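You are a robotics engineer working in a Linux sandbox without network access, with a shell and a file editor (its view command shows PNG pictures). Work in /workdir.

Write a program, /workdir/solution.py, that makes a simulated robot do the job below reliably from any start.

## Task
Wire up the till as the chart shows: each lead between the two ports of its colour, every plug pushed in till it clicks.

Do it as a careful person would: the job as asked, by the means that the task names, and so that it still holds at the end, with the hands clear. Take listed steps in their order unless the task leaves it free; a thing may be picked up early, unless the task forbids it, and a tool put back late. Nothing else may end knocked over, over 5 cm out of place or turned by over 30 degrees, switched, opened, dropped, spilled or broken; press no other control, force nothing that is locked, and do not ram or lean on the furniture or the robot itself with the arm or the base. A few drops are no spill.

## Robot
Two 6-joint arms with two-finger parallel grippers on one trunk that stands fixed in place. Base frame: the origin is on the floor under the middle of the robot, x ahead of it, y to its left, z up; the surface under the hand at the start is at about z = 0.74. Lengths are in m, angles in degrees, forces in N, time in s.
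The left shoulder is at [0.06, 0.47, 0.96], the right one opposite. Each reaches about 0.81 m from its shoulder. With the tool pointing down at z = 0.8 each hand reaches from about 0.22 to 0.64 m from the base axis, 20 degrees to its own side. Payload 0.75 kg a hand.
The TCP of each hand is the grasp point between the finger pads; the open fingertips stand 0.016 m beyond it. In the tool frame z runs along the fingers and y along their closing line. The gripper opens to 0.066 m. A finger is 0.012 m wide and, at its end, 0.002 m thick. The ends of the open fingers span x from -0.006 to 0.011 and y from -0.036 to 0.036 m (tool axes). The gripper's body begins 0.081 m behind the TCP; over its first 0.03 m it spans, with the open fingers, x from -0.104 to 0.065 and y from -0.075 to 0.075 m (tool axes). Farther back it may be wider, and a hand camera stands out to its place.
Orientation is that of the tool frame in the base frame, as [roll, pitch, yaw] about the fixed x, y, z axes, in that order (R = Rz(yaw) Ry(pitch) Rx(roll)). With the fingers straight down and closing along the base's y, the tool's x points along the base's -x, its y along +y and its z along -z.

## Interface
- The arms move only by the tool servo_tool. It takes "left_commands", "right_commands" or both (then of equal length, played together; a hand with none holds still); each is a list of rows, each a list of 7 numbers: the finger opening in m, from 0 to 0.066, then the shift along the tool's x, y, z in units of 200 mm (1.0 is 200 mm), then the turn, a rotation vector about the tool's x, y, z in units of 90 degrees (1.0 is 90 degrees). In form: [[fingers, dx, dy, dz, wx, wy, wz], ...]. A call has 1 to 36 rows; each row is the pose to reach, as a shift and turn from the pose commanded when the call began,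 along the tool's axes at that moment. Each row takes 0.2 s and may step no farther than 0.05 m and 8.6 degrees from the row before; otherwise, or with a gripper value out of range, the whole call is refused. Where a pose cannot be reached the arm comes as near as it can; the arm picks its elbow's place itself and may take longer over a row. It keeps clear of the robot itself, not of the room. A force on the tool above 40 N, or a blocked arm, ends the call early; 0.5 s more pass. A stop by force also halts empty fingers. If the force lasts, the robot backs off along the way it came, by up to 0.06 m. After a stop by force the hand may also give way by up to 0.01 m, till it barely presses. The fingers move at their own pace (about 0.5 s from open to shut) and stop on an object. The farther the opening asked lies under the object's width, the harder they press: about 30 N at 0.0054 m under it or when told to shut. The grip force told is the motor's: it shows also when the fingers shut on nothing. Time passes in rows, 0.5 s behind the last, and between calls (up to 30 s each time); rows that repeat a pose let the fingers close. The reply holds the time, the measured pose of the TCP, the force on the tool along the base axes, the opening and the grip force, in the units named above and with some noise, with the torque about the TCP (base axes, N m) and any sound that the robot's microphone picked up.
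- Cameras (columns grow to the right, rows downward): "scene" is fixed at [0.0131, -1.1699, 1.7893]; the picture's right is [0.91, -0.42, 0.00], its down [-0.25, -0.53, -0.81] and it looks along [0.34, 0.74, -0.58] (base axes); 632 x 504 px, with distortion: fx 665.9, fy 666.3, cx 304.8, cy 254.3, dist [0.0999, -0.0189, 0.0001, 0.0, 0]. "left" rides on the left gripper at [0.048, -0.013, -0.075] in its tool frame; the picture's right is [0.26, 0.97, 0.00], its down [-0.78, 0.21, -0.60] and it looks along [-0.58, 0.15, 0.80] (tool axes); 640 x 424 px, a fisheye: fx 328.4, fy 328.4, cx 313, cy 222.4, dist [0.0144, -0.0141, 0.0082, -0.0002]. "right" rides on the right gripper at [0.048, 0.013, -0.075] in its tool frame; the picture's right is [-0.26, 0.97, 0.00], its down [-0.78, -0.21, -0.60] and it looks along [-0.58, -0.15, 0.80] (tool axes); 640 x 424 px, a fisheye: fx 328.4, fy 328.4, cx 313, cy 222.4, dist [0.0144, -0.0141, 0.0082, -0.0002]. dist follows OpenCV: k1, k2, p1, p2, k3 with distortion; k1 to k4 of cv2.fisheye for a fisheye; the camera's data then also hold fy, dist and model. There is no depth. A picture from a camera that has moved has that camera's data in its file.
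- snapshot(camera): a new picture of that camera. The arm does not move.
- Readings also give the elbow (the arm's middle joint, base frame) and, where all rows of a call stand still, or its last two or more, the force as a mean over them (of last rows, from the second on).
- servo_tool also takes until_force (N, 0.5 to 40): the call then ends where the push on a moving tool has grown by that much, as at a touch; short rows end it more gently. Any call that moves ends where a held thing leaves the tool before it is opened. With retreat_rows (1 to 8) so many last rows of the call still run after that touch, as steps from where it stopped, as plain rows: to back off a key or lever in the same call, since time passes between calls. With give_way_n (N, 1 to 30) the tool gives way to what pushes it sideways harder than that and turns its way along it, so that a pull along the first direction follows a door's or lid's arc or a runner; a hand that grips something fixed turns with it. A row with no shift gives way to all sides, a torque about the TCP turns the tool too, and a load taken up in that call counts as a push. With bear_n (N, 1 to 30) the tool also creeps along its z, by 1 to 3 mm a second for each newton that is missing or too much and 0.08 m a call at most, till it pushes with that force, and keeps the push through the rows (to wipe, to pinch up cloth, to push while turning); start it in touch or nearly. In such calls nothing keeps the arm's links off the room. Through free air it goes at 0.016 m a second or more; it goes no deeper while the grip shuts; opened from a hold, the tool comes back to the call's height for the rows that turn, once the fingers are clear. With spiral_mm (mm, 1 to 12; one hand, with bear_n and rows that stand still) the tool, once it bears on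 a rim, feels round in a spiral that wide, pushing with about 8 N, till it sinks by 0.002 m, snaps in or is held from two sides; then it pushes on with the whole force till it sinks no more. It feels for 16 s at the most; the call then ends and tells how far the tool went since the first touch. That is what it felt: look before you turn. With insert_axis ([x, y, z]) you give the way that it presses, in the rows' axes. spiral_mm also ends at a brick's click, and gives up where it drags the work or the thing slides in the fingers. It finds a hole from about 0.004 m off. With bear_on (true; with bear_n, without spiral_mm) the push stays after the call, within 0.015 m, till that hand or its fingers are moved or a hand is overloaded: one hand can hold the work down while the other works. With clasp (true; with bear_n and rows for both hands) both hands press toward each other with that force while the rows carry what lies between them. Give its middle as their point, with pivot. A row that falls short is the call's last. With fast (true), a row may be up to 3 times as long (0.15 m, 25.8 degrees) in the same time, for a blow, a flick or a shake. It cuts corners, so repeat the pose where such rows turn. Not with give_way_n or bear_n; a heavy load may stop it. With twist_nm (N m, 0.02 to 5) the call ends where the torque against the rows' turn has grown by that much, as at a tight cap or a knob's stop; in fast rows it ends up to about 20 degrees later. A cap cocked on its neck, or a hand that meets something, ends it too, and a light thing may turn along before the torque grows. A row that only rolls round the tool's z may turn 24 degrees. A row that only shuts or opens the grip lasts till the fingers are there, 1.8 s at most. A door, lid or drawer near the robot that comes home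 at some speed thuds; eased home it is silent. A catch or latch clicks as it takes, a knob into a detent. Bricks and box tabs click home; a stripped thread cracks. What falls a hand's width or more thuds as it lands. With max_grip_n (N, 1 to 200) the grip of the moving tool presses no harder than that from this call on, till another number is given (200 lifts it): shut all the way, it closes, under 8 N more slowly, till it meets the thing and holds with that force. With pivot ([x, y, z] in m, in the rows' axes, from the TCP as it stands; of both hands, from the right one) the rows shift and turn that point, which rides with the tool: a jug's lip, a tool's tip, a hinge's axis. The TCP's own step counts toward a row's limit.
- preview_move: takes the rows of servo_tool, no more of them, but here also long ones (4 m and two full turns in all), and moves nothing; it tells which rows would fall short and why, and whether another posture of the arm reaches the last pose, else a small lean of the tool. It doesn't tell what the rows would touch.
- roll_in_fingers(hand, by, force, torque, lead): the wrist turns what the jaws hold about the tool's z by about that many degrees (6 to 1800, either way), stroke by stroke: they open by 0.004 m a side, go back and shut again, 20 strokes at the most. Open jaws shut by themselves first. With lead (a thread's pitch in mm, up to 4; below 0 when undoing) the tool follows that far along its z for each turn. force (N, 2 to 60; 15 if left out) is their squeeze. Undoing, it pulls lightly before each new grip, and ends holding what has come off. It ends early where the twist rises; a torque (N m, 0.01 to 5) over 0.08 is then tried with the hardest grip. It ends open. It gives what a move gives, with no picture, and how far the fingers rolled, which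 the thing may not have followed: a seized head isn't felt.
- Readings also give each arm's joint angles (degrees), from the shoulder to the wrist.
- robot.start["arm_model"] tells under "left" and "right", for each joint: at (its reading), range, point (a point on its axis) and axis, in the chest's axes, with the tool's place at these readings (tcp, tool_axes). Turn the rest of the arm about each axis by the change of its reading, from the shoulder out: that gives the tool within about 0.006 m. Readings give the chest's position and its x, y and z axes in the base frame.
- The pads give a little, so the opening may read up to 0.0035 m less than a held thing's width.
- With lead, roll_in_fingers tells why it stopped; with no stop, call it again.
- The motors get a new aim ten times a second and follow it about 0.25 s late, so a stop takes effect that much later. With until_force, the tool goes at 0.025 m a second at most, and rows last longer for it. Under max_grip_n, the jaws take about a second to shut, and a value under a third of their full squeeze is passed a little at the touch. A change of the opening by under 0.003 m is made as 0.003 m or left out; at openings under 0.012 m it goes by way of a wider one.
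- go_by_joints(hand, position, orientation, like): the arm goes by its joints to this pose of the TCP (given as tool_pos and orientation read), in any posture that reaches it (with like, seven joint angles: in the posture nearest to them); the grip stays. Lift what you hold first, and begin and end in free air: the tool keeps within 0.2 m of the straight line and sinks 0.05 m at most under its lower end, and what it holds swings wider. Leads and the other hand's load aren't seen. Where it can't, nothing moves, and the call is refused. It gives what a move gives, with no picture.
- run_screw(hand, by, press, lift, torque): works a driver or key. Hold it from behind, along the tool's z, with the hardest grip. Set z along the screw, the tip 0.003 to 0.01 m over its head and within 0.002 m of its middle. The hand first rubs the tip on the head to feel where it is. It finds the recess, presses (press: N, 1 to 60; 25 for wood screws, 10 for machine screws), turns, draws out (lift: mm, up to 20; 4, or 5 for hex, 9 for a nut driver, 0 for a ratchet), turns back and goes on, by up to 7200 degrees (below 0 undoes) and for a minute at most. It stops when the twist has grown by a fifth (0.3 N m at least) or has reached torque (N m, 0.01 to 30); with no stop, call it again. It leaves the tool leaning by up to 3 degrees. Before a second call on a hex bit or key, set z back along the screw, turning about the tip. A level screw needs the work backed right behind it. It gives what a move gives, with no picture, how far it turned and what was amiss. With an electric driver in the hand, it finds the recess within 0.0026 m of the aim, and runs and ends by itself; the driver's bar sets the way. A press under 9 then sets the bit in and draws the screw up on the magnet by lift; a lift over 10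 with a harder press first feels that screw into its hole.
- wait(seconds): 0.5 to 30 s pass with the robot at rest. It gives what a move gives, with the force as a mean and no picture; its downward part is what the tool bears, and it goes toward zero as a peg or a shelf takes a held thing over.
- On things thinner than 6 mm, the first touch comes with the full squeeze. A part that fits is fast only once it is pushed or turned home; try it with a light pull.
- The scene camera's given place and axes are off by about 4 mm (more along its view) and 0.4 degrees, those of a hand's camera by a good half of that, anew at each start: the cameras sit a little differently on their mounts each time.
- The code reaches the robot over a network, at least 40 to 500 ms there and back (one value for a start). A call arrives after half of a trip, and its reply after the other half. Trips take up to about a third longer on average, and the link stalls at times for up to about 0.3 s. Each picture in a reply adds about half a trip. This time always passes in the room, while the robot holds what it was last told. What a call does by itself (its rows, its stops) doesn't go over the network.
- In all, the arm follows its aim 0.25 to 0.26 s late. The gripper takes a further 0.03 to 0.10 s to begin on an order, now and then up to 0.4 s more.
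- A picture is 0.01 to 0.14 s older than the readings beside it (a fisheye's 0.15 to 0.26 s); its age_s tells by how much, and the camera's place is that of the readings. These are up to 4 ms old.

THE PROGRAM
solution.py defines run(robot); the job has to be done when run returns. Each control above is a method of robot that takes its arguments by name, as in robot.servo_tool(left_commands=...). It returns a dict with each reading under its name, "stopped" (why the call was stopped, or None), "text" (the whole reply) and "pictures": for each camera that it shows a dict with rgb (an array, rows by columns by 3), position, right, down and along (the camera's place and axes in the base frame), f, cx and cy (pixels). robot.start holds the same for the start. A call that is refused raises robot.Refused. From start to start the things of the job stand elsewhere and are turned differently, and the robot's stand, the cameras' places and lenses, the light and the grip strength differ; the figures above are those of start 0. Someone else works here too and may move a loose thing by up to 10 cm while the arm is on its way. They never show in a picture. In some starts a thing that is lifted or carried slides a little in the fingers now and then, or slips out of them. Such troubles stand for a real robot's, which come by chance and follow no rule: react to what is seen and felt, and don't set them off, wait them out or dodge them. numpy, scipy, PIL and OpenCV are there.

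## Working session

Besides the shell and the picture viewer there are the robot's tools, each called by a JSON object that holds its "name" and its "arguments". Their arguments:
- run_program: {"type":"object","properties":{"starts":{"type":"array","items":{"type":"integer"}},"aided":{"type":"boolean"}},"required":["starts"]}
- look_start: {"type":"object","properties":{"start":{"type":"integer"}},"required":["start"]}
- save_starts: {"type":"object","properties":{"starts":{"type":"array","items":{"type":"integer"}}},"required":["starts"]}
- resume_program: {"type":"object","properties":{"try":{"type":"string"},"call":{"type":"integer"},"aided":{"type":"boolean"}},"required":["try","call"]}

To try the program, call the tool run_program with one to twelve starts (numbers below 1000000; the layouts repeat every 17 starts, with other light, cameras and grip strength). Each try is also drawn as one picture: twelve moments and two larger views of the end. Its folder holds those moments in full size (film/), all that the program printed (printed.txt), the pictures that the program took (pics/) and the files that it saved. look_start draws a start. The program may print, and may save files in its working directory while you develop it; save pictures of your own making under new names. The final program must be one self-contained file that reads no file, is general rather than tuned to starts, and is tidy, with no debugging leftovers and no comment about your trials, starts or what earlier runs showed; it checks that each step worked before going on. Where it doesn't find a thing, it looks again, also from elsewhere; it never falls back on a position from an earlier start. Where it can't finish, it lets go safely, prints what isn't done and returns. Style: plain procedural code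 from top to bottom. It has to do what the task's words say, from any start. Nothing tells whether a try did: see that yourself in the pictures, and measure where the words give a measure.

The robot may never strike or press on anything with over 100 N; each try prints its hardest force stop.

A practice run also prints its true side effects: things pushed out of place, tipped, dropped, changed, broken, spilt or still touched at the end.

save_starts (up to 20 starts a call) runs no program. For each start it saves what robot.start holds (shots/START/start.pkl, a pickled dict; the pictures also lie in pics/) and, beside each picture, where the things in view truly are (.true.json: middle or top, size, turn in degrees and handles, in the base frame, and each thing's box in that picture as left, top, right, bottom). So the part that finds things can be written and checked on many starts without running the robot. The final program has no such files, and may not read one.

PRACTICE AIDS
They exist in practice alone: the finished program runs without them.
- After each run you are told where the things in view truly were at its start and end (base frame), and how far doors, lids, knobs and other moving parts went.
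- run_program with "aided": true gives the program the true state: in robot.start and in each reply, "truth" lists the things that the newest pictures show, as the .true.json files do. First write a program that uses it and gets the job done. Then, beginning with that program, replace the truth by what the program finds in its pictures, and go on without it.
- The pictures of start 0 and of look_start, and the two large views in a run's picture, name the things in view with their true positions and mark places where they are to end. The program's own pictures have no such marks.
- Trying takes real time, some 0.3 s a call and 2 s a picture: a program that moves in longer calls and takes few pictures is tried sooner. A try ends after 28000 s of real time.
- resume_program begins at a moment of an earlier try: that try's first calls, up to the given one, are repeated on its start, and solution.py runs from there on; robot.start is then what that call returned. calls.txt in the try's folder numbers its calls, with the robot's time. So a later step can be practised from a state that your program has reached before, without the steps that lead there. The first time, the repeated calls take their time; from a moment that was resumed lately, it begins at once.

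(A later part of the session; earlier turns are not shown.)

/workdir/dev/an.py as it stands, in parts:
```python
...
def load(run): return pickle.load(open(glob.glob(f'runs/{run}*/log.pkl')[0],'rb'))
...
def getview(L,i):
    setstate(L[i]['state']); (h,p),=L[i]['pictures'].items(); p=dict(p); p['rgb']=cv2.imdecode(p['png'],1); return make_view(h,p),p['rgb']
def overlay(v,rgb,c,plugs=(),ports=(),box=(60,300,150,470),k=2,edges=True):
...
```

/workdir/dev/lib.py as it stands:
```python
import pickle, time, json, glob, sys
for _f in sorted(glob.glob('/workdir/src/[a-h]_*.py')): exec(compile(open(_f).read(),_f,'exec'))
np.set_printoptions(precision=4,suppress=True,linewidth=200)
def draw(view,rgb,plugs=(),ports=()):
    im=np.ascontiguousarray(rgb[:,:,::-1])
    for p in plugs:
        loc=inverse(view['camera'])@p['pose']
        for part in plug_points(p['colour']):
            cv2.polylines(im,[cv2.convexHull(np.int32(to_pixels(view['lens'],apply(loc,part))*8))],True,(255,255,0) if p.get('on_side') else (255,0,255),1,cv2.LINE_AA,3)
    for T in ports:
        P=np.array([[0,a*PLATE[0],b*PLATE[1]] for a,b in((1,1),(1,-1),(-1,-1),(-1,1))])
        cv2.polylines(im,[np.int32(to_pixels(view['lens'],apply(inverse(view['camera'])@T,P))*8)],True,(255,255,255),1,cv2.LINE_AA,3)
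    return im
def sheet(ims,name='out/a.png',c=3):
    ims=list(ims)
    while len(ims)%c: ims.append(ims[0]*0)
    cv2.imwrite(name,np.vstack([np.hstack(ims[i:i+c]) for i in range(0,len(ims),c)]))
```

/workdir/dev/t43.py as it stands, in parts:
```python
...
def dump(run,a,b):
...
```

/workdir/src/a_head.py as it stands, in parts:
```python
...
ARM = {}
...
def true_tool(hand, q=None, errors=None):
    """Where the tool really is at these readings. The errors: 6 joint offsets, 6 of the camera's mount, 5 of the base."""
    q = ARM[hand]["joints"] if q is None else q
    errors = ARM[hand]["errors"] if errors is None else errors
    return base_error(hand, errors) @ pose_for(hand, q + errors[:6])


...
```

```bash
cd /workdir; awk '{ if (match($0,/\[[0-9]+\]/)) n=substr($0,RSTART+1,RLENGTH-2)+0; if ((n>=26 && n<=49)||(n>=123&&n<=174)||(n>=439&&n<=534)) print }' runs/074_start37/trace.txt | sed -E 's/ +/ /g' | cut -c1-230
```

```text
[26] find_snags -> {'yellow': [(array([0.4547, 0.2633, 0.742 ]), np.float64(0.17512321802743203))]}
[26] survey -> left [-0. -0.1 0.1 0.5 -0.3 -0.6] [1.2 1.5 1.2] [-0.08 0.08 0.03] [-0.4 0. -0.4] [ 0.08 -0.28] | right [-1. 0. 0. 2.1 1. -0.3] [-1.9 0.1 0.4] [-0.08 -0.03 0.01] [ 0.4 -0. -0.3] [0.21 0.1 ]
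 printer [472.6 83.9 785.3] [0. 0. 0.]
 till [ 497.7 -150.1 785.3] [0. 0. 1.1]
 cash drawer [458. 317.9 785.3] [0. 0. 2.2]
 scale [ 524.6 -391.7 785.3] [ 0. 0. -1.7]
 yellow [371.6 70.6 747.5] [ 2. 2. -111.1]
 yellow [417.6 53.7 747. ] [ -3.9 -3.4 -112.3]
 red [279.9 -25.7 747.6] [ 3.7 0.6 -88.8]
 red [327.9 -23.8 747.8] [ -5.8 0.2 -87.7]
 blue [ 279.4 -192.3 745.8] [ 1.3 -0.8 73.2]
 blue SIDE [ 325. -206.5 749. ] [104. -4.8 73.7]
 green [ 304.1 -110.7 745.4] [ -0.5 -1.2 108.2]
 green [351.8 -98.2 742.8] [ -2. -2.3 108.7]
[26] t=57.2 pick yellow [417.6 53.7 747. ] [ -3.9 -3.4 -112.3] left t10 l10 a-4 s14 -> cash drawer 1.1
[28] sight -> yellow [417.1 52. 747.6] [ -1.6 1. -111.1] rim 0.067 [([0.371, 0.068, 0.746], 158.0, 90), ([0.416, 0.05, 0.746], 158.0, 90)]
[30] sight -> yellow [417.3 52.8 748. ] [ 3.8 5.9 -109.8] rim 0.071 [([0.371, 0.068, 0.746], 158.0, 90), ([0.416, 0.05, 0.746], 158.0, 90)]
[38] check_load -> True [-2.9 0.5 17.6] tilt 13.2 side False firm False w 0.0162
[38] pick -> left [-2.9 0.5 17.6] tilt 13.2 side False firm True w 0.0162
[38] t=102.4 plug_in left cash drawer yellow room 23
[41] check_load -> True [-2.1 0.3 17.4] tilt 7.1 side False firm True w 0.0162
[41] plug_in -> False
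[41] t=110.4 lay_down [-2.1 0.3 17.4] tilt 7.1 side False firm True w 0.0162
[41] choose_rest -> [350. 300. 747.] [-0. 0. 60.]
[49] lay_down -> ['yellow [353.8 285.4 751.8] [-17.1 -6.3 50.8]', 'yellow SIDE [373.2 71.1 749.9] [ 111.5 1. -112.1]', 'blue [ 279.4 -192.3 745.8] [ 1.3 -0.8 73.2]', 'blue SIDE [ 325. -206.5 749. ] [104. -4.8 73.7]', 'green [ 304.
[49] t=123.2 pick green [ 304.1 -110.7 745.4] [ -0.5 -1.2 108.2] right t25 l0 a-4 s14 -> till 0.0
[123] plug_in -> True
[123] t=277.4 pick yellow [353.8 285.4 751.8] [-17.1 -6.3 50.8] left t45 l0 a-9 s14 -> cash drawer 0.8
Trying again: the yellow plug is not where it was.
[126] t=288.6 search yellow
[128] t=292.5 pick yellow [378.2 125. 748.2] [ 3.2 0.9 -96. ] left t25 l0 a-4 s14 -> cash drawer 0.0
[130] sight -> yellow [379.2 127.6 750.5] [ 0.2 3.5 -96. ] rim 0.089 [([0.378, 0.123, 0.746], 174.0, 90), ([0.354, 0.289, 0.75], -38.0, 91)]
[132] sight -> yellow [379.1 125.3 747.9] [ 2.1 3.7 -95.7] rim 0.059 [([0.378, 0.123, 0.746], 174.0, 90), ([0.354, 0.289, 0.75], -38.0, 91)]
[138] check_load -> True [-1.1 0.1 15.6] tilt 26.9 side False firm False w 0.0159
[138] pick -> left [-1.1 0.1 15.6] tilt 26.9 side False firm True w 0.0159
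[138] t=309.2 plug_in left cash drawer yellow room 15
[142] check_load -> True [-2.4 0.9 18.2] tilt 22.7 side False firm True w 0.0159
[142] check_port -> True [460.9 233. 785.7] [0. 0. 1.7] tip [-39.2 0.3 3.9]
[144] check_load -> False [-2.4 0.9 18.2] tilt 22.7 side False firm True w 0.0159
[144] plug_in -> False
[144] t=322.9 lay_down [-2.4 0.9 18.2] tilt 22.7 side False firm False w 0.0159
[144] choose_rest -> [370. 140. 747.] [ 0. 0. -60.]
[151] lay_down -> ['yellow [369.6 142.4 749.3] [ 1. 4.7 -66.7]', 'yellow [351.9 286.6 753. ] [14.8 1.1 51.2]', 'blue [ 279.4 -192.3 745.8] [ 1.3 -0.8 73.2]', 'blue SIDE [ 325. -206.5 749. ] [104. -4.8 73.7]']
[151] t=337.1 pick yellow [369.6 142.4 749.3] [ 1. 4.7 -66.7] left t20 l0 a-4 s14 -> printer 0.1
[153] sight -> yellow [370.1 142.6 749.7] [ -1.4 7.1 -66.8] rim 0.076 [([0.371, 0.14, 0.748], -157.0, 85), ([0.305, 0.238, 0.748], -126.0, 90)]
[155] sight -> yellow [370.7 141.3 748.4] [ 1.3 5.5 -66.7] rim 0.067 [([0.371, 0.14, 0.748], -157.0, 85), ([0.305, 0.238, 0.748], -126.0, 90)]
[161] check_load -> True [ 0.1 -0.1 12.4] tilt 25.6 side False firm False w 0.0159
[161] pick -> left [ 0.1 -0.1 12.4] tilt 25.6 side False firm True w 0.0159
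[161] t=349.2 plug_in left printer yellow room 25
[164] check_load -> False [ 0.1 -0.1 12.4] tilt 25.6 side False firm True w 0.0159
[164] plug_in -> False
[167] t=362.1 lay_down [ 0.1 -0.1 12.4] tilt 25.6 side False firm False w 0.0159
[167] choose_rest -> [370. 200. 747.3] [ 0. 0. 60.]
[174] lay_down -> ['yellow SIDE [360.9 187.5 749.6] [ 86. 4. -19.1]', 'blue [ 279.4 -192.3 745.8] [ 1.3 -0.8 73.2]', 'blue SIDE [ 325. -206.5 749. ] [104. -4.8 73.7]']
[174] t=373.5 search red
[439] t=1003.1 pick yellow [386.6 169.8 750.6] [14. 1.4 37. ] left t25 l0 a-4 s14 -> cash drawer 0.0
[442] sight -> yellow [386.6 168.1 750. ] [12.3 0.4 37. ] rim 0.072 [([0.389, 0.172, 0.748], -53.0, 90), ([0.388, 0.102, 0.748], -124.0, 87)]
[444] sight -> yellow [388.2 169.9 747.9] [12.8 0.6 37. ] rim 0.065 [([0.389, 0.172, 0.748], -53.0, 90), ([0.388, 0.102, 0.748], -124.0, 87)]
[450] check_load -> True [-2.5 0.7 16.1] tilt 24.3 side False firm False w 0.0159
[450] pick -> left [-2.5 0.7 16.1] tilt 24.3 side False firm True w 0.0159
[450] t=1024.1 plug_in left cash drawer yellow room 16
[453] check_load -> False [-2.5 0.7 16.1] tilt 24.3 side False firm True w 0.0159
[453] plug_in -> False
[453] t=1029.3 lay_down [-2.5 0.7 16.1] tilt 24.3 side False firm False w 0.0159
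[453] choose_rest -> [370. 240. 747.] [ 0. 0. 60.]
[460] lay_down -> ['yellow [379.6 227.9 750.2] [13. 0.7 43.7]', 'yellow [386.2 101.8 747.7] [ 3.8 3.6 -33.7]', 'blue [378.9 28.3 744.8] [1.3 2.9 6.9]']
[460] t=1041.2 pick yellow [379.6 227.9 750.2] [13. 0.7 43.7] left t25 l0 a-4 s14 -> cash drawer 0.0
[462] sight -> yellow [379.5 228.7 751.9] [ 9.5 9.7 44.2] rim 0.061 [([0.381, 0.232, 0.748], -46.0, 90), ([0.348, 0.185, 0.747], -97.0, 90)]
[464] sight -> yellow [379.4 229. 749.6] [13.9 0.4 43.7] rim 0.070 [([0.381, 0.232, 0.748], -46.0, 90), ([0.348, 0.185, 0.747], -97.0, 90)]
[472] check_load -> False [-1.8 0. 11.5] tilt 25.4 side False firm False w 0.0162
[472] pick -> left [-1.8 0. 11.5] tilt 25.4 side False firm False w 0.0162
[472] t=1055.2 lay_down [-1.8 0. 11.5] tilt 25.4 side False firm False w 0.0162
[472] choose_rest -> [350. 340. 748.8] [ 0. 0. 60.]
[480] lay_down -> ['yellow [347.8 336.1 751.6] [ 7.1 4. 62.9]', 'yellow [386.2 101.8 747.7] [ 3.8 3.6 -33.7]', 'blue [378.9 28.3 744.8] [1.3 2.9 6.9]']
[480] t=1068.2 pick blue [378.9 28.3 744.8] [1.3 2.9 6.9] right t40 l-10 a-4 s14 -> printer 1.3
[483] sight -> blue [381.4 26.6 745.3] [0. 5.7 7.3] rim 0.051 [([0.376, 0.027, 0.748], -83.0, 82), ([0.48, -0.079, 0.784], -90.0, 92)]
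Trying again: the right hand cannot take the blue plug well.
[483] t=1080.7 pick yellow [347.8 336.1 751.6] [ 7.1 4. 62.9] left t25 l0 a-4 s14 -> cash drawer 0.0
[486] sight -> yellow [348. 336.1 751.7] [ 8.3 4.8 63.2] rim 0.075 [([0.349, 0.342, 0.748], -27.0, 90), ([0.325, 0.225, 0.746], -100.0, 90)]
[488] sight -> yellow [349. 339.8 747.5] [10.4 0.6 63.2] rim 0.063 [([0.349, 0.342, 0.748], -27.0, 90), ([0.325, 0.225, 0.746], -100.0, 90)]
[494] check_load -> True [-2.6 0.9 18.3] tilt 24.3 side False firm False w 0.0159
[494] pick -> left [-2.6 0.9 18.3] tilt 24.3 side False firm True w 0.0159
[494] t=1105.5 plug_in left cash drawer yellow room 16
[497] check_load -> False [-2.6 0.9 18.3] tilt 24.3 side False firm True w 0.0159
[497] plug_in -> False
[497] t=1110.9 lay_down [-2.6 0.9 18.3] tilt 24.3 side False firm False w 0.0159
[497] choose_rest -> [410. 140. 747.] [ -0. 0. -60.]
[505] lay_down -> ['yellow [406.6 147.6 745. ] [ -1.1 3.6 -39.3]']
[505] t=1127.6 search blue
[510] t=1140.8 pick yellow [404.4 150.3 748.7] [ 2. -0.1 -50.7] left t20 l0 a-4 s14 -> cash drawer 0.1
[513] sight -> yellow [404.7 150.8 748.8] [ 1.9 5.8 -39.2] rim 0.080 [([0.406, 0.15, 0.748], -129.0, 82), ([0.347, 0.19, 0.747], -122.0, 90)]
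[515] sight -> yellow [405. 150.6 748.5] [ 0.1 7.2 -39.6] rim 0.067 [([0.406, 0.15, 0.748], -129.0, 82), ([0.347, 0.19, 0.747], -122.0, 90)]
[521] check_load -> True [-0.1 -0.1 13. ] tilt 27.0 side False firm False w 0.0159
[521] pick -> left [-0.1 -0.1 13. ] tilt 27.0 side False firm True w 0.0159
[521] t=1162.3 plug_in left cash drawer yellow room 16
[524] check_load -> True [-1.2 0.6 15. ] tilt 25.8 side False firm True w 0.0159
[524] check_port -> True [461.5 232.4 785.7] [0. 0. 1.4] tip [-40.7 0.8 6. ]
[526] check_load -> False [-1.2 0.6 15. ] tilt 25.8 side False firm True w 0.0159
[526] plug_in -> False
[526] t=1171.8 lay_down [-1.2 0.6 15. ] tilt 25.8 side False firm False w 0.0159
[526] choose_rest -> [370. 300. 747.] [ 0. 0. 60.]
[534] lay_down -> ['yellow [388.4 272.7 749.1] [12.1 -2. 22.4]', 'yellow [345.3 191. 746.6] [ 3.1 -0.1 -32.5]']
[534] t=1185.1 search blue
```

```bash
cd /workdir; awk '{ if (match($0,/\[[0-9]+\]/)) n=substr($0,RSTART+1,RLENGTH-2)+0; if ((n>=26 && n<=65)||(n>=174&&n<=176)||(n>=215&&n<=226)||(n>=267&&n<=270)) print }' runs/074_start34/trace.txt | sed -E 's/ +/ /g' | cut -c1-230; cat dev/v.py
```

```text
[26] find_snags -> {'yellow': [(array([0.4957, 0.2926, 0.742 ]), np.float64(0.17730017828622427))]}
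[26] survey -> left [-1.5 -0.3 -0.1 4.9 -0.7 -1.4] [ 0.6 -0.5 -0.5] [-0.13 0.02 0. ] [ 0.1 1.2 -1. ] [-0.08 -0.24] | right [-0.8 -0.1 0.1 1.4 -0.2 1.8] [-0.5 -0.6 -1.5] [0.06 0.03 0.04] [-0.1 -1.2 0.6] [-0.24 -0.24]
 printer [497.4 147.2 785.3] [0. 0. 0.3]
 till [522.8 -88.7 785.3] [ 0. 0. -0.]
 cash drawer [502.5 380.1 785.3] [ 0. 0. -1.3]
 scale [ 483.8 -329.9 785.3] [ 0. 0. -26.1]
 yellow [409.7 99.2 747.6] [ 2.7 1.3 -105.4]
 yellow [454.4 84.1 748.4] [ 1.1 -1.5 -108.2]
 red [343.1 198.5 747.1] [ -2. 1.1 -95.1]
 red [390.7 193.7 747.4] [ -1.5 1. -95. ]
 blue [310.9 -93.5 745.6] [-2.1 -1.7 89.2]
 blue [262.5 -93.6 744.7] [ 0. -0.2 88.1]
 green [279.5 -12.3 744.6] [ 1.4 -3.5 115.6]
 green [323.1 9.1 743.3] [ -0.1 -2.9 115.9]
[26] t=57.5 pick yellow [454.4 84.1 748.4] [ 1.1 -1.5 -108.2] left t15 l20 a-4 s8 -> cash drawer 1.6
[28] sight -> yellow [456.8 84.2 748.5] [ 0.5 1.8 -105.7] rim 0.088 [([0.405, 0.1, 0.746], 164.0, 90), ([0.451, 0.087, 0.746], 164.0, 90)]
[30] sight -> yellow [456.6 84.7 748. ] [ 1.1 1.5 -105.9] rim 0.084 [([0.405, 0.1, 0.746], 164.0, 90), ([0.451, 0.087, 0.746], 164.0, 90)]
[38] check_load -> True [-1.6 1.2 22.3] tilt 5.8 side False firm False w 0.0161
[38] pick -> left [-1.6 1.2 22.3] tilt 5.8 side False firm True w 0.0161
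[38] t=103.2 lay_down [-1.6 1.2 22.3] tilt 5.8 side False firm True w 0.0161
[38] choose_rest -> [410. 280. 747.] [ 0. 0. -40.]
[46] lay_down -> ['yellow [411.2 95.1 741.3] [ -7.7 9.2 -105.4]', 'red [344.3 199.2 746.8] [ 0.8 2. -95.7]', 'red [392. 193.9 746.7] [ 1.4 1. -93.8]', 'blue [310.9 -93.5 745.6] [-2.1 -1.7 89.2]', 'blue [262.5 -93.6 744.7] [ 0. -0.
[46] t=116.2 pick yellow [411.2 95.1 741.3] [ -7.7 9.2 -105.4] left t25 l10 a-4 s14 -> cash drawer 0.7
[48] sight -> yellow [411.2 100.5 747.6] [ 2.1 1.8 -104.5] rim 0.081 [([0.406, 0.103, 0.746], 165.0, 90), ([0.408, 0.189, 0.747], -170.0, 86)]
[51] sight -> yellow [411. 100.3 746.6] [ 0.9 0.5 -105.3] rim 0.087 [([0.406, 0.103, 0.746], 165.0, 90), ([0.408, 0.189, 0.747], -170.0, 86)]
[58] check_load -> True [-0.1 0.8 12.8] tilt 10.0 side False firm False w 0.016
[58] pick -> left [-0.1 0.8 12.8] tilt 10.0 side False firm True w 0.016
[58] t=135.7 lay_down [-0.1 0.8 12.8] tilt 10.0 side False firm True w 0.016
[58] choose_rest -> [390. 340. 747.] [-0. 0. 60.]
[65] lay_down -> ['yellow SIDE [417.3 322. 750.4] [88.6 2.8 65. ]', 'red [344.3 199.2 746.8] [ 0.8 2. -95.7]', 'red [392. 193.9 746.7] [ 1.4 1. -93.8]', 'blue [310.9 -93.5 745.6] [-2.1 -1.7 89.2]', 'blue [262.5 -93.6 744.7] [ 0. -
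[65] t=151.2 pick green [279.5 -12.3 744.6] [ 1.4 -3.5 115.6] right t25 l0 a-4 s14 -> till 0.0
[174] plug_in -> True
[174] t=397.0 pick yellow [404.3 260.1 750.8] [ -3.7 2.3 -66.6] left t25 l0 a-4 s14 -> printer 0.0
[176] sight -> yellow [404.6 259.5 749.8] [ 3.2 -0.4 -59.4] rim 0.052 [([0.42, 0.327, 0.75], -111.0, 83), ([0.4, 0.26, 0.75], -152.0, 77)]
Trying again: the left hand cannot take the yellow plug well.
[176] t=405.5 pick red [343.5 198.6 745.2] [ -1. -1. -93.6] left t15 l0 a-4 s14 -> None 3.5
Trying again: the red plug is not where it was.
[215] plug_in -> True
[215] t=478.3 pick yellow [405.6 257.4 750.2] [ 3.1 9.4 -62.3] left t25 l0 a3 s14 -> printer 1.0
[218] sight -> yellow [404.3 260.2 750.9] [ 2.9 2.3 -60.8] rim 0.055 [([0.42, 0.327, 0.75], -111.0, 83), ([0.4, 0.26, 0.75], -152.0, 77)]
[220] sight -> yellow [405.6 256. 748.4] [ 5.2 4.9 -61.9] rim 0.068 [([0.42, 0.327, 0.75], -62.0, 86), ([0.4, 0.259, 0.749], -153.0, 84)]
 [223] !! stopped=stopped in row 1 (left hand): the force on the tool passed its limit at 40 N (the readings are from after the stop); the commanded pose is now the measured one heard=None ['stopped in row 1 (left hand): the force
Trying again: the left arm was held up.
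[226] t=502.2 pick blue [310.9 -93.5 745.6] [-2.1 -1.7 89.2] right t30 l0 a-4 s14 -> till 0.2
[267] plug_in -> True
[267] t=611.5 pick yellow SIDE [425.8 322.2 750.6] [87.3 3.5 70.3] left t10 l0 a-9 s8 -> None 4.5
Trying again: the yellow plug is not where it was.
[270] t=624.2 pick blue [262.2 -91.1 746. ] [-0.7 -0.6 88.1] right t15 l10 a-4 s14 -> None 4.2
Trying again: the blue plug is not where it was.
# view logged pictures: dev/v.py RUN i j k ...
exec(open('dev/an.py').read())
L=load(sys.argv[1]); ims=[]
for i in map(int,sys.argv[2:]):
    while not L[i]['pictures']: i+=1
    v,rgb=getview(L,i); rgb=np.uint8(255*(rgb/255.)**0.75)
    im=draw(v,rgb,[p for ps in LOOSE.values() for p in ps],[port_pose(p) for p in PORTS if p['device'] in FACES and apply(inverse(v['camera']),port_pose(p)[:3,3])[2]>0.02])
    cv2.putText(im,f'{i} {v["hand"]}',(5,20),0,0.7,(255,255,255),2); ims.append(im)
sheet(ims,c=min(len(ims),2 if len(ims)<=4 else 3))
```

```bash
cd /workdir; python dev/v.py 074_start37 144 164 453 472 497 526; cat dev/an.py
```

```text
exec(open('dev/lib.py').read())
def jac(hand,q):
    T=pose_for(hand,q); J=np.zeros((6,6))
    for j in range(6):
        U=pose_for(hand,q+np.eye(6)[j]*1e-5)
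        J[:3,j]=(U[:3,3]-T[:3,3])/1e-5; J[3:,j]=Rotation.from_matrix(U[:3,:3]@T[:3,:3].T).as_rotvec()/1e-5
    return J
def table(L):
    ARM.update(L[1]['state']['ARM']); R=[]
    cmd={h:read_pose(L[0],h) for h in HANDS}; last={h:joints_for(h,cmd[h]) for h in HANDS}
    for i,d in enumerate(L):
        if d['call']!='servo_tool': continue
        for h in HANDS:
            if h+'_commands' not in d['kw']: continue
            row=np.array(d['kw'][h+'_commands'][-1]); T=read_pose(d,h); q=joints_for(h,T)
            mine=d['state']['ARM'][h]['aim']@twist_frame(np.r_[row[1:4]*0.2,row[4:]*np.pi/2])
            cmd[h]=T if 'measured one' in d['text'] else cmd[h]@twist_frame(np.r_[row[1:4]*0.2,row[4:]*np.pi/2])
            W=np.r_[d.get(h+'_mean force',d[h+'_ft_force']),d[h+'_ft_torque']]
            R.append(dict(i=i,h=h,q=q,mv=q-last[h],dq=joints_for(h,mine)-q,dq2=joints_for(h,cmd[h])-q,tau=-jac(h,q).T@W,W=W,n=len(d['kw'][h+'_commands']),T=T)); last[h]=q
    return R
def jw(hand,q):
    f=lambda q: backed(pose_for(hand,q),ARM[hand]['tool'])[:3,3]
    return np.array([(f(q+np.eye(6)[j]*1e-5)-f(q))/1e-5 for j in range(3)]).T
def load(run): return pickle.load(open(glob.glob(f'runs/{run}*/log.pkl')[0],'rb'))
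def setstate(S):
    ARM.update(S['ARM']); FACES.clear(); FACES.update(S['FACES']); LOOSE.update(S['LOOSE']); SNAGS.update(S.get('SNAGS',{})); RESTS[:]=S.get('RESTS',[]); MISSES[:]=S['MISSES']; PORTS[:]=S['PORTS']; [p.setdefault('lost',False) for p in PORTS]
def getview(L,i):
    setstate(L[i]['state']); (h,p),=L[i]['pictures'].items(); p=dict(p); p['rgb']=cv2.imdecode(p['png'],1); return make_view(h,p),p['rgb']
def overlay(v,rgb,c,plugs=(),ports=(),box=(60,300,150,470),k=2,edges=True):
    im=cv2.resize(np.ascontiguousarray(np.uint8(np.clip(255*(rgb[box[0]:box[1],box[2]:box[3],::-1]/255.)**0.7,0,255))),None,fx=k,fy=k,interpolation=cv2.INTER_CUBIC)
    def px(P): return np.int32(((to_pixels(v['lens'],P)-[box[2],box[0]]+0.5)*k-0.5)*8)
    C=inverse(v['camera'])
    if edges:
        for p in px(v['edges'][c][0]): cv2.circle(im,tuple(int(x) for x in p),4,(255,255,255),-1,cv2.LINE_AA,3)
    for T in plugs:
        for part in plug_points(c): cv2.polylines(im,[cv2.convexHull(px(apply(C@T,part)))],True,(255,0,255),1,cv2.LINE_AA,3)
    for T in ports:
        for a,b in (PLATE[:2],HOLE[c][:2]):
            cv2.polylines(im,[px(apply(C@T,np.array([[0,a*s,b*t] for s,t in((1,1),(1,-1),(-1,-1),(-1,1))])))],True,(0,255,255),1,cv2.LINE_AA,3)
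    return im
def pp(T): return f"{(T[:3,3]*1000).round(1)} {Rotation.from_matrix(T[:3,:3]).as_euler('xyz',degrees=True).round(1)}"
def gs(g): return None if g is None else f"{g['hand']} t{g['tilt']} l{g['lean']} {'REV ' if g['reverse'] else ''}a{g['along']*1000:.0f} s{g['spare']*1000:.0f} -> {g['port'] and g['port']['device']} {g['cost']:.1f}"
def ps(p): return f"{p['colour']}{' SIDE' if p['on_side'] else ''} {pp(p['pose'])}"
def at(L,i):
    setstate(L[i]['state']); CORDS[:]=[d['cords'] for d in L[:i+3] if 'cords' in d][-1]
```

View /workdir/out/a.png

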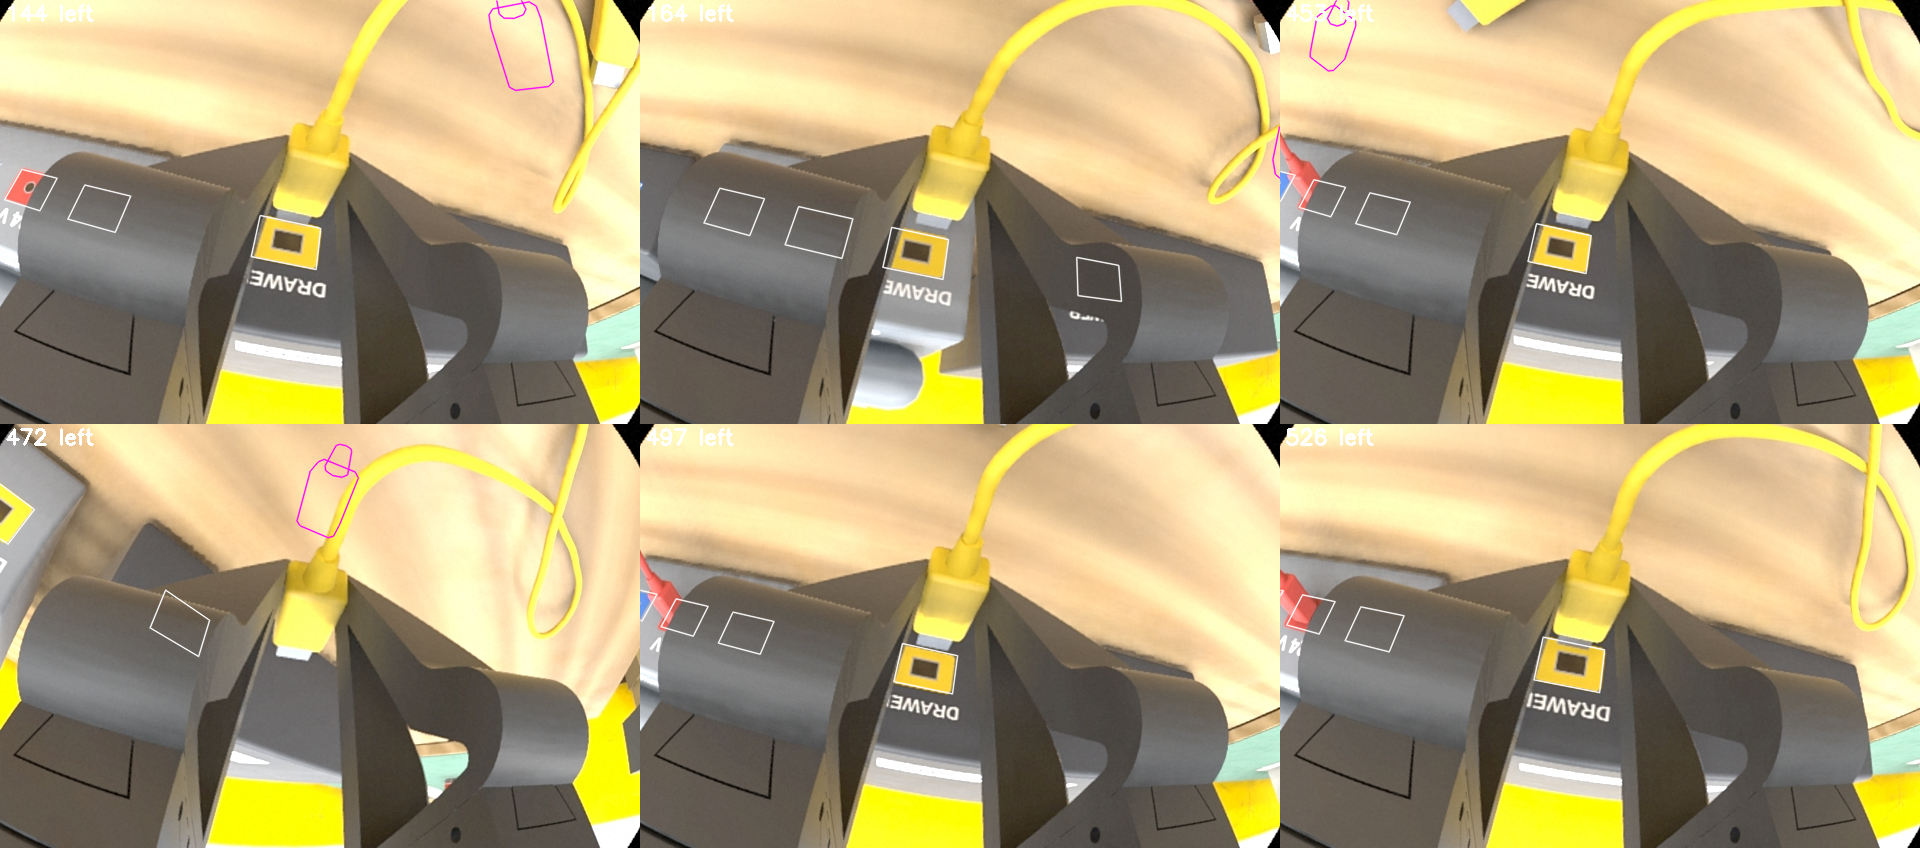

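```bash
cd /workdir; cat > dev/m1.py <<'E'
exec(open('dev/an.py').read())
L=load(sys.argv[1]); c=sys.argv[2]; ims=[]
for i in map(int,sys.argv[3:]):
    while not L[i]['pictures']: i+=1
    v,rgb=getview(L,i); h=v['hand']; ld=ARM[h]['load']
    T=[true_tool(h,v['joints'])@ld['pose']] if ld else []
    im=overlay(v,rgb,c,T,box=(80,290,220,420),k=3)
    m=cv2.resize(np.uint8(v['mask'][c][80:290,220:420])*255,None,fx=3,fy=3,interpolation=cv2.INTER_NEAREST)
    ims+= [im,cv2.cvtColor(m,cv2.COLOR_GRAY2BGR)]
    img=np.float32(rgb*ARM[h]['gain']); hsv=cv2.cvtColor(img/255,cv2.COLOR_RGB2HSV)
    print(i,'gain',ARM[h]['gain'])
    for y in range(120,225,10): print('  ',y,rgb[y,312],hsv[y,312].round(2))
    print('  wood',rgb[60,150],hsv[60,150].round(2),rgb[100,420],hsv[100,420].round(2))
sheet(ims,c=2)
E
python dev/m1.py 074_start37 yellow 453 472
```

```text
453 gain [1.1045 1.     0.8429]
   120 [252 196 131] [30.58  0.6   1.09]
   130 [242 193  82] [37.51  0.74  1.05]
   140 [238 188  33] [40.89  0.89  1.03]
   150 [233 183  30] [40.78  0.9   1.01]
   160 [228 180  31] [40.91  0.9   0.99]
   170 [251 208  74] [40.67  0.77  1.09]
   180 [235 196  78] [40.33  0.75  1.02]
   190 [235 197  77] [40.72  0.75  1.02]
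   200 [253 236  82] [47.61  0.75  1.1 ]
   210 [254 255  92] [52.45  0.72  1.1 ]
   220 [190 179 109] [44.31  0.56  0.82]
  wood [255 211 147] [33.13  0.56  1.1 ] [232 189 133] [32.01  0.56  1.  ]
472 gain [1.1045 1.     0.8429]
   120 [246 196 136] [31.08  0.58  1.07]
   130 [238 188 126] [31.33  0.6   1.03]
   140 [201 159  32] [40.62  0.88  0.87]
   150 [196 154  28] [40.57  0.89  0.85]
   160 [206 165  31] [41.37  0.89  0.89]
   170 [226 183  60] [39.92  0.8   0.98]
   180 [254 233  82] [46.51  0.75  1.1 ]
   190 [255 254  89] [51.97  0.73  1.1 ]
   200 [255 255  96] [52.04  0.71  1.1 ]
   210 [255 255  96] [52.04  0.71  1.1 ]
   220 [255 255  98] [51.97  0.71  1.1 ]
  wood [255 226 158] [37.51  0.53  1.1 ] [255 232 173] [38.07  0.48  1.1 ]
```

View /workdir/out/a.png

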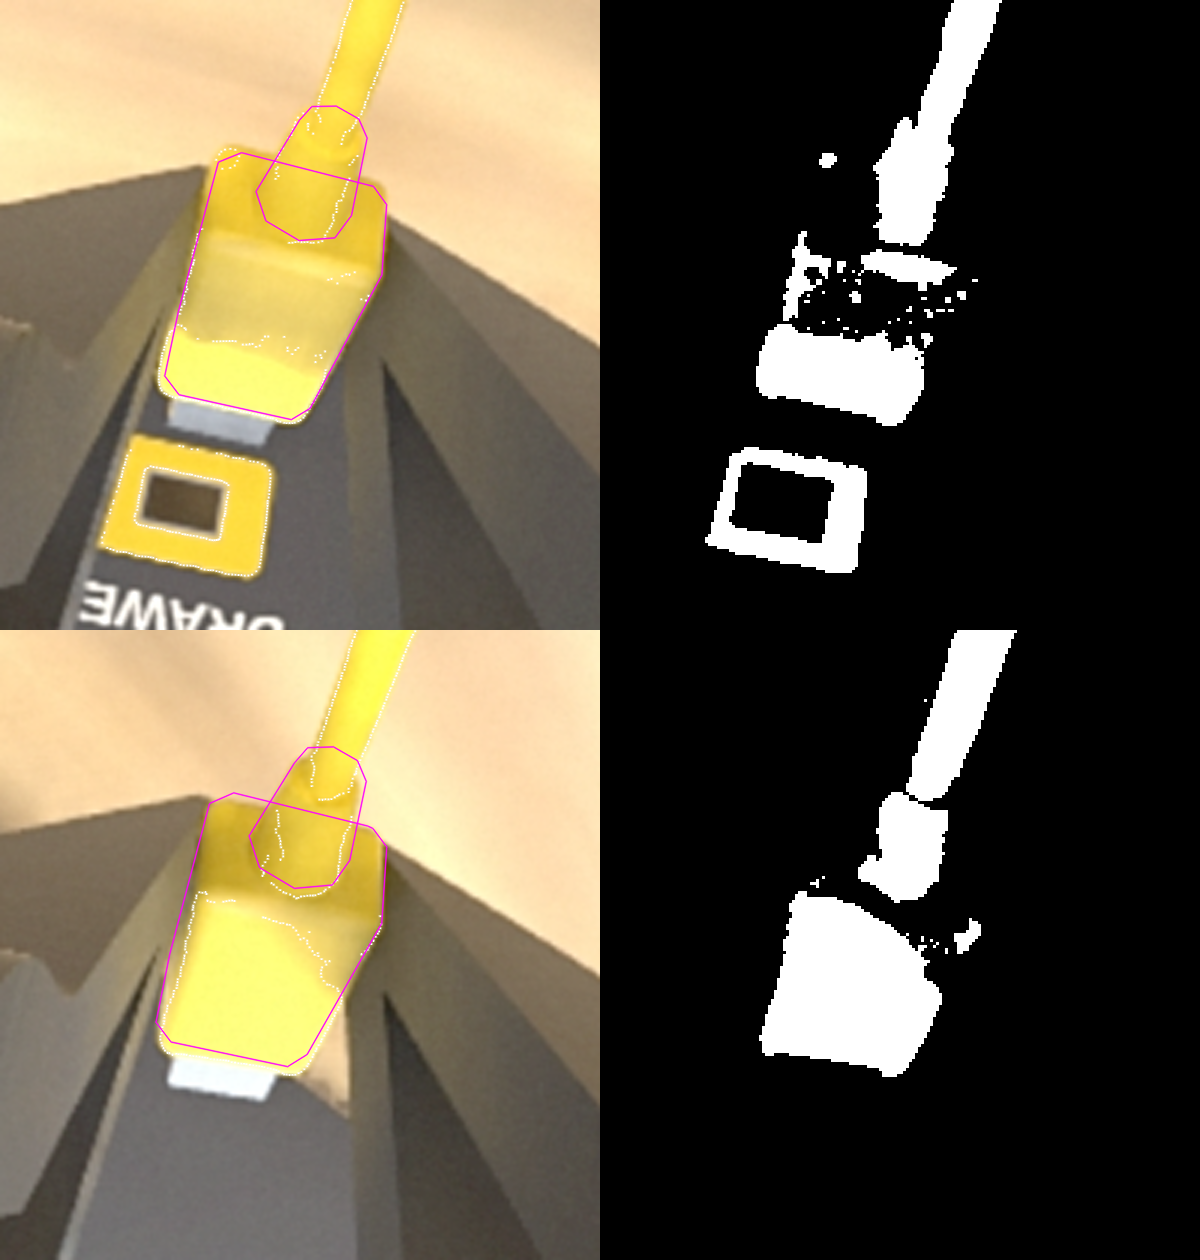

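```bash
cd /workdir; ls runs/*/log.pkl | wc -l; ls -d runs/*/ | sed 's/.*start//; s/\///' | sort -n | uniq -c | awk '{printf "%s(%s) ",$2,$1}'; echo; ls shots | wc -l; du -sh runs; df -h /workdir | tail -1; cat dev/rec.py | head -50; cat dev/lib.py
```

```text
104
0(31) 1(2) 2(11) 3(14) 4(1) 5(1) 6(2) 7(3) 8(1) 9(1) 10(2) 11(1) 12(1) 13(9) 14(2) 15(1) 16(10) 19(1) 27(1) 30(1) 32(1) 33(1) 34(1) 35(1) 37(1) 38(1) 39(1) 44(1) 
17
6.3G	runs
/dev/vda        252G  7.8G   74G  10% /
# ---- development only
import pickle, time, copy, traceback
np.set_printoptions(precision=4,suppress=True,linewidth=200)
LOG=[]
class Rec:
    def __init__(s,robot):
        s.r=robot; s.start=robot.start; s.Refused=robot.Refused; s.n=0
        LOG.append(s.keep('start',{},robot.start))
    def keep(s,name,kw,r):
        d=dict(r); d['pictures']={c:dict(p) for c,p in r.get('pictures',{}).items()}; d['call']=name; d['kw']=kw; d['arm']=copy.deepcopy(ARM); return d
    def __getattr__(s,name):
        def f(**kw):
            r=getattr(s.r,name)(**kw); s.n+=1; LOG.append(s.keep(name,kw,r)); return r
        return f
def dump(): pickle.dump(LOG,open('log.pkl','wb'))
def extra(r): return [l for l in r['text'].split('\n') if l.split(':')[0] not in r or 'reach' in l or 'heard' in l or 'went' in l or 'stopped' in l]
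def show(tag,r,h,ref=None):
    T=true_tool(h); a=ARM[h]
    e='' if ref is None else (frame_twist(inverse(ref)@T)*[1e3,1e3,1e3,1/RAD,1/RAD,1/RAD]).round(1)
    print(f'[{len(LOG)-1}]',tag,h,'t',r['time_s'],(T[:3,3]*1000).round(1),e,'dq',((a['joints']-joints_for(h,a['aim']))/RAD).round(2),'F',r.get(h+'_mean force',r[h+'_ft_force']),'w',r[h+'_gripper_width'],r[h+'_gripper_force'],r['stopped'],extra(r))
def pp(T): return f"{(T[:3,3]*1000).round(1)} {Rotation.from_matrix(T[:3,:3]).as_euler('xyz',degrees=True).round(1)}"
def run(robot):
    try: main(Rec(robot))
    except Exception: traceback.print_exc(file=__import__('sys').stdout)
    dump()
import pickle, time, json, glob, sys
for _f in sorted(glob.glob('/workdir/src/[a-h]_*.py')): exec(compile(open(_f).read(),_f,'exec'))
np.set_printoptions(precision=4,suppress=True,linewidth=200)
def draw(view,rgb,plugs=(),ports=()):
    im=np.ascontiguousarray(rgb[:,:,::-1])
    for p in plugs:
        loc=inverse(view['camera'])@p['pose']
        for part in plug_points(p['colour']):
            cv2.polylines(im,[cv2.convexHull(np.int32(to_pixels(view['lens'],apply(loc,part))*8))],True,(255,255,0) if p.get('on_side') else (255,0,255),1,cv2.LINE_AA,3)
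    for T in ports:
        P=np.array([[0,a*PLATE[0],b*PLATE[1]] for a,b in((1,1),(1,-1),(-1,-1),(-1,1))])
        cv2.polylines(im,[np.int32(to_pixels(view['lens'],apply(inverse(view['camera'])@T,P))*8)],True,(255,255,255),1,cv2.LINE_AA,3)
    return im
def sheet(ims,name='out/a.png',c=3):
    ims=list(ims)
    while len(ims)%c: ims.append(ims[0]*0)
    cv2.imwrite(name,np.vstack([np.hstack(ims[i:i+c]) for i in range(0,len(ims),c)]))
```

```bash
cd /workdir; cat > dev/col1.py <<'E'
exec(open('dev/an.py').read())
import os
# one run per start number: keep start + survey pictures + some held pictures
best={}
for p in sorted(glob.glob('runs/*/log.pkl')):
    n=int(p.split('start')[1].split('/')[0]); sz=os.path.getsize(p)
    if int(p[5:8])>=20 and (n not in best or sz>best[n][0]) : best[n]=(sz,p)
print({n:p for n,(s,p) in sorted(best.items())})
json.dump({n:p for n,(s,p) in sorted(best.items())},open('out/best.json','w'))
E
python dev/col1.py
```

```text
{0: 'runs/033_start0/log.pkl', 1: 'runs/025_start1/log.pkl', 2: 'runs/045_start2/log.pkl', 3: 'runs/033_start3/log.pkl', 4: 'runs/044_start4/log.pkl', 5: 'runs/044_start5/log.pkl', 6: 'runs/025_start6/log.pkl', 7: 'runs/033_start7/log.pkl', 8: 'runs/033_start8/log.pkl', 9: 'runs/045_start9/log.pkl', 10: 'runs/045_start10/log.pkl', 11: 'runs/045_start11/log.pkl', 12: 'runs/045_start12/log.pkl', 13: 'runs/045_start13/log.pkl', 14: 'runs/044_start14/log.pkl', 15: 'runs/045_start15/log.pkl', 16: 'runs/045_start16/log.pkl', 19: 'runs/073_start19/log.pkl', 27: 'runs/073_start27/log.pkl', 30: 'runs/073_start30/log.pkl', 32: 'runs/073_start32/log.pkl', 33: 'runs/073_start33/log.pkl', 34: 'runs/074_start34/log.pkl', 35: 'runs/074_start35/log.pkl', 37: 'runs/074_start37/log.pkl', 38: 'runs/074_start38/log.pkl', 39: 'runs/074_start39/log.pkl',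 44: 'runs/074_start44/log.pkl'}
```

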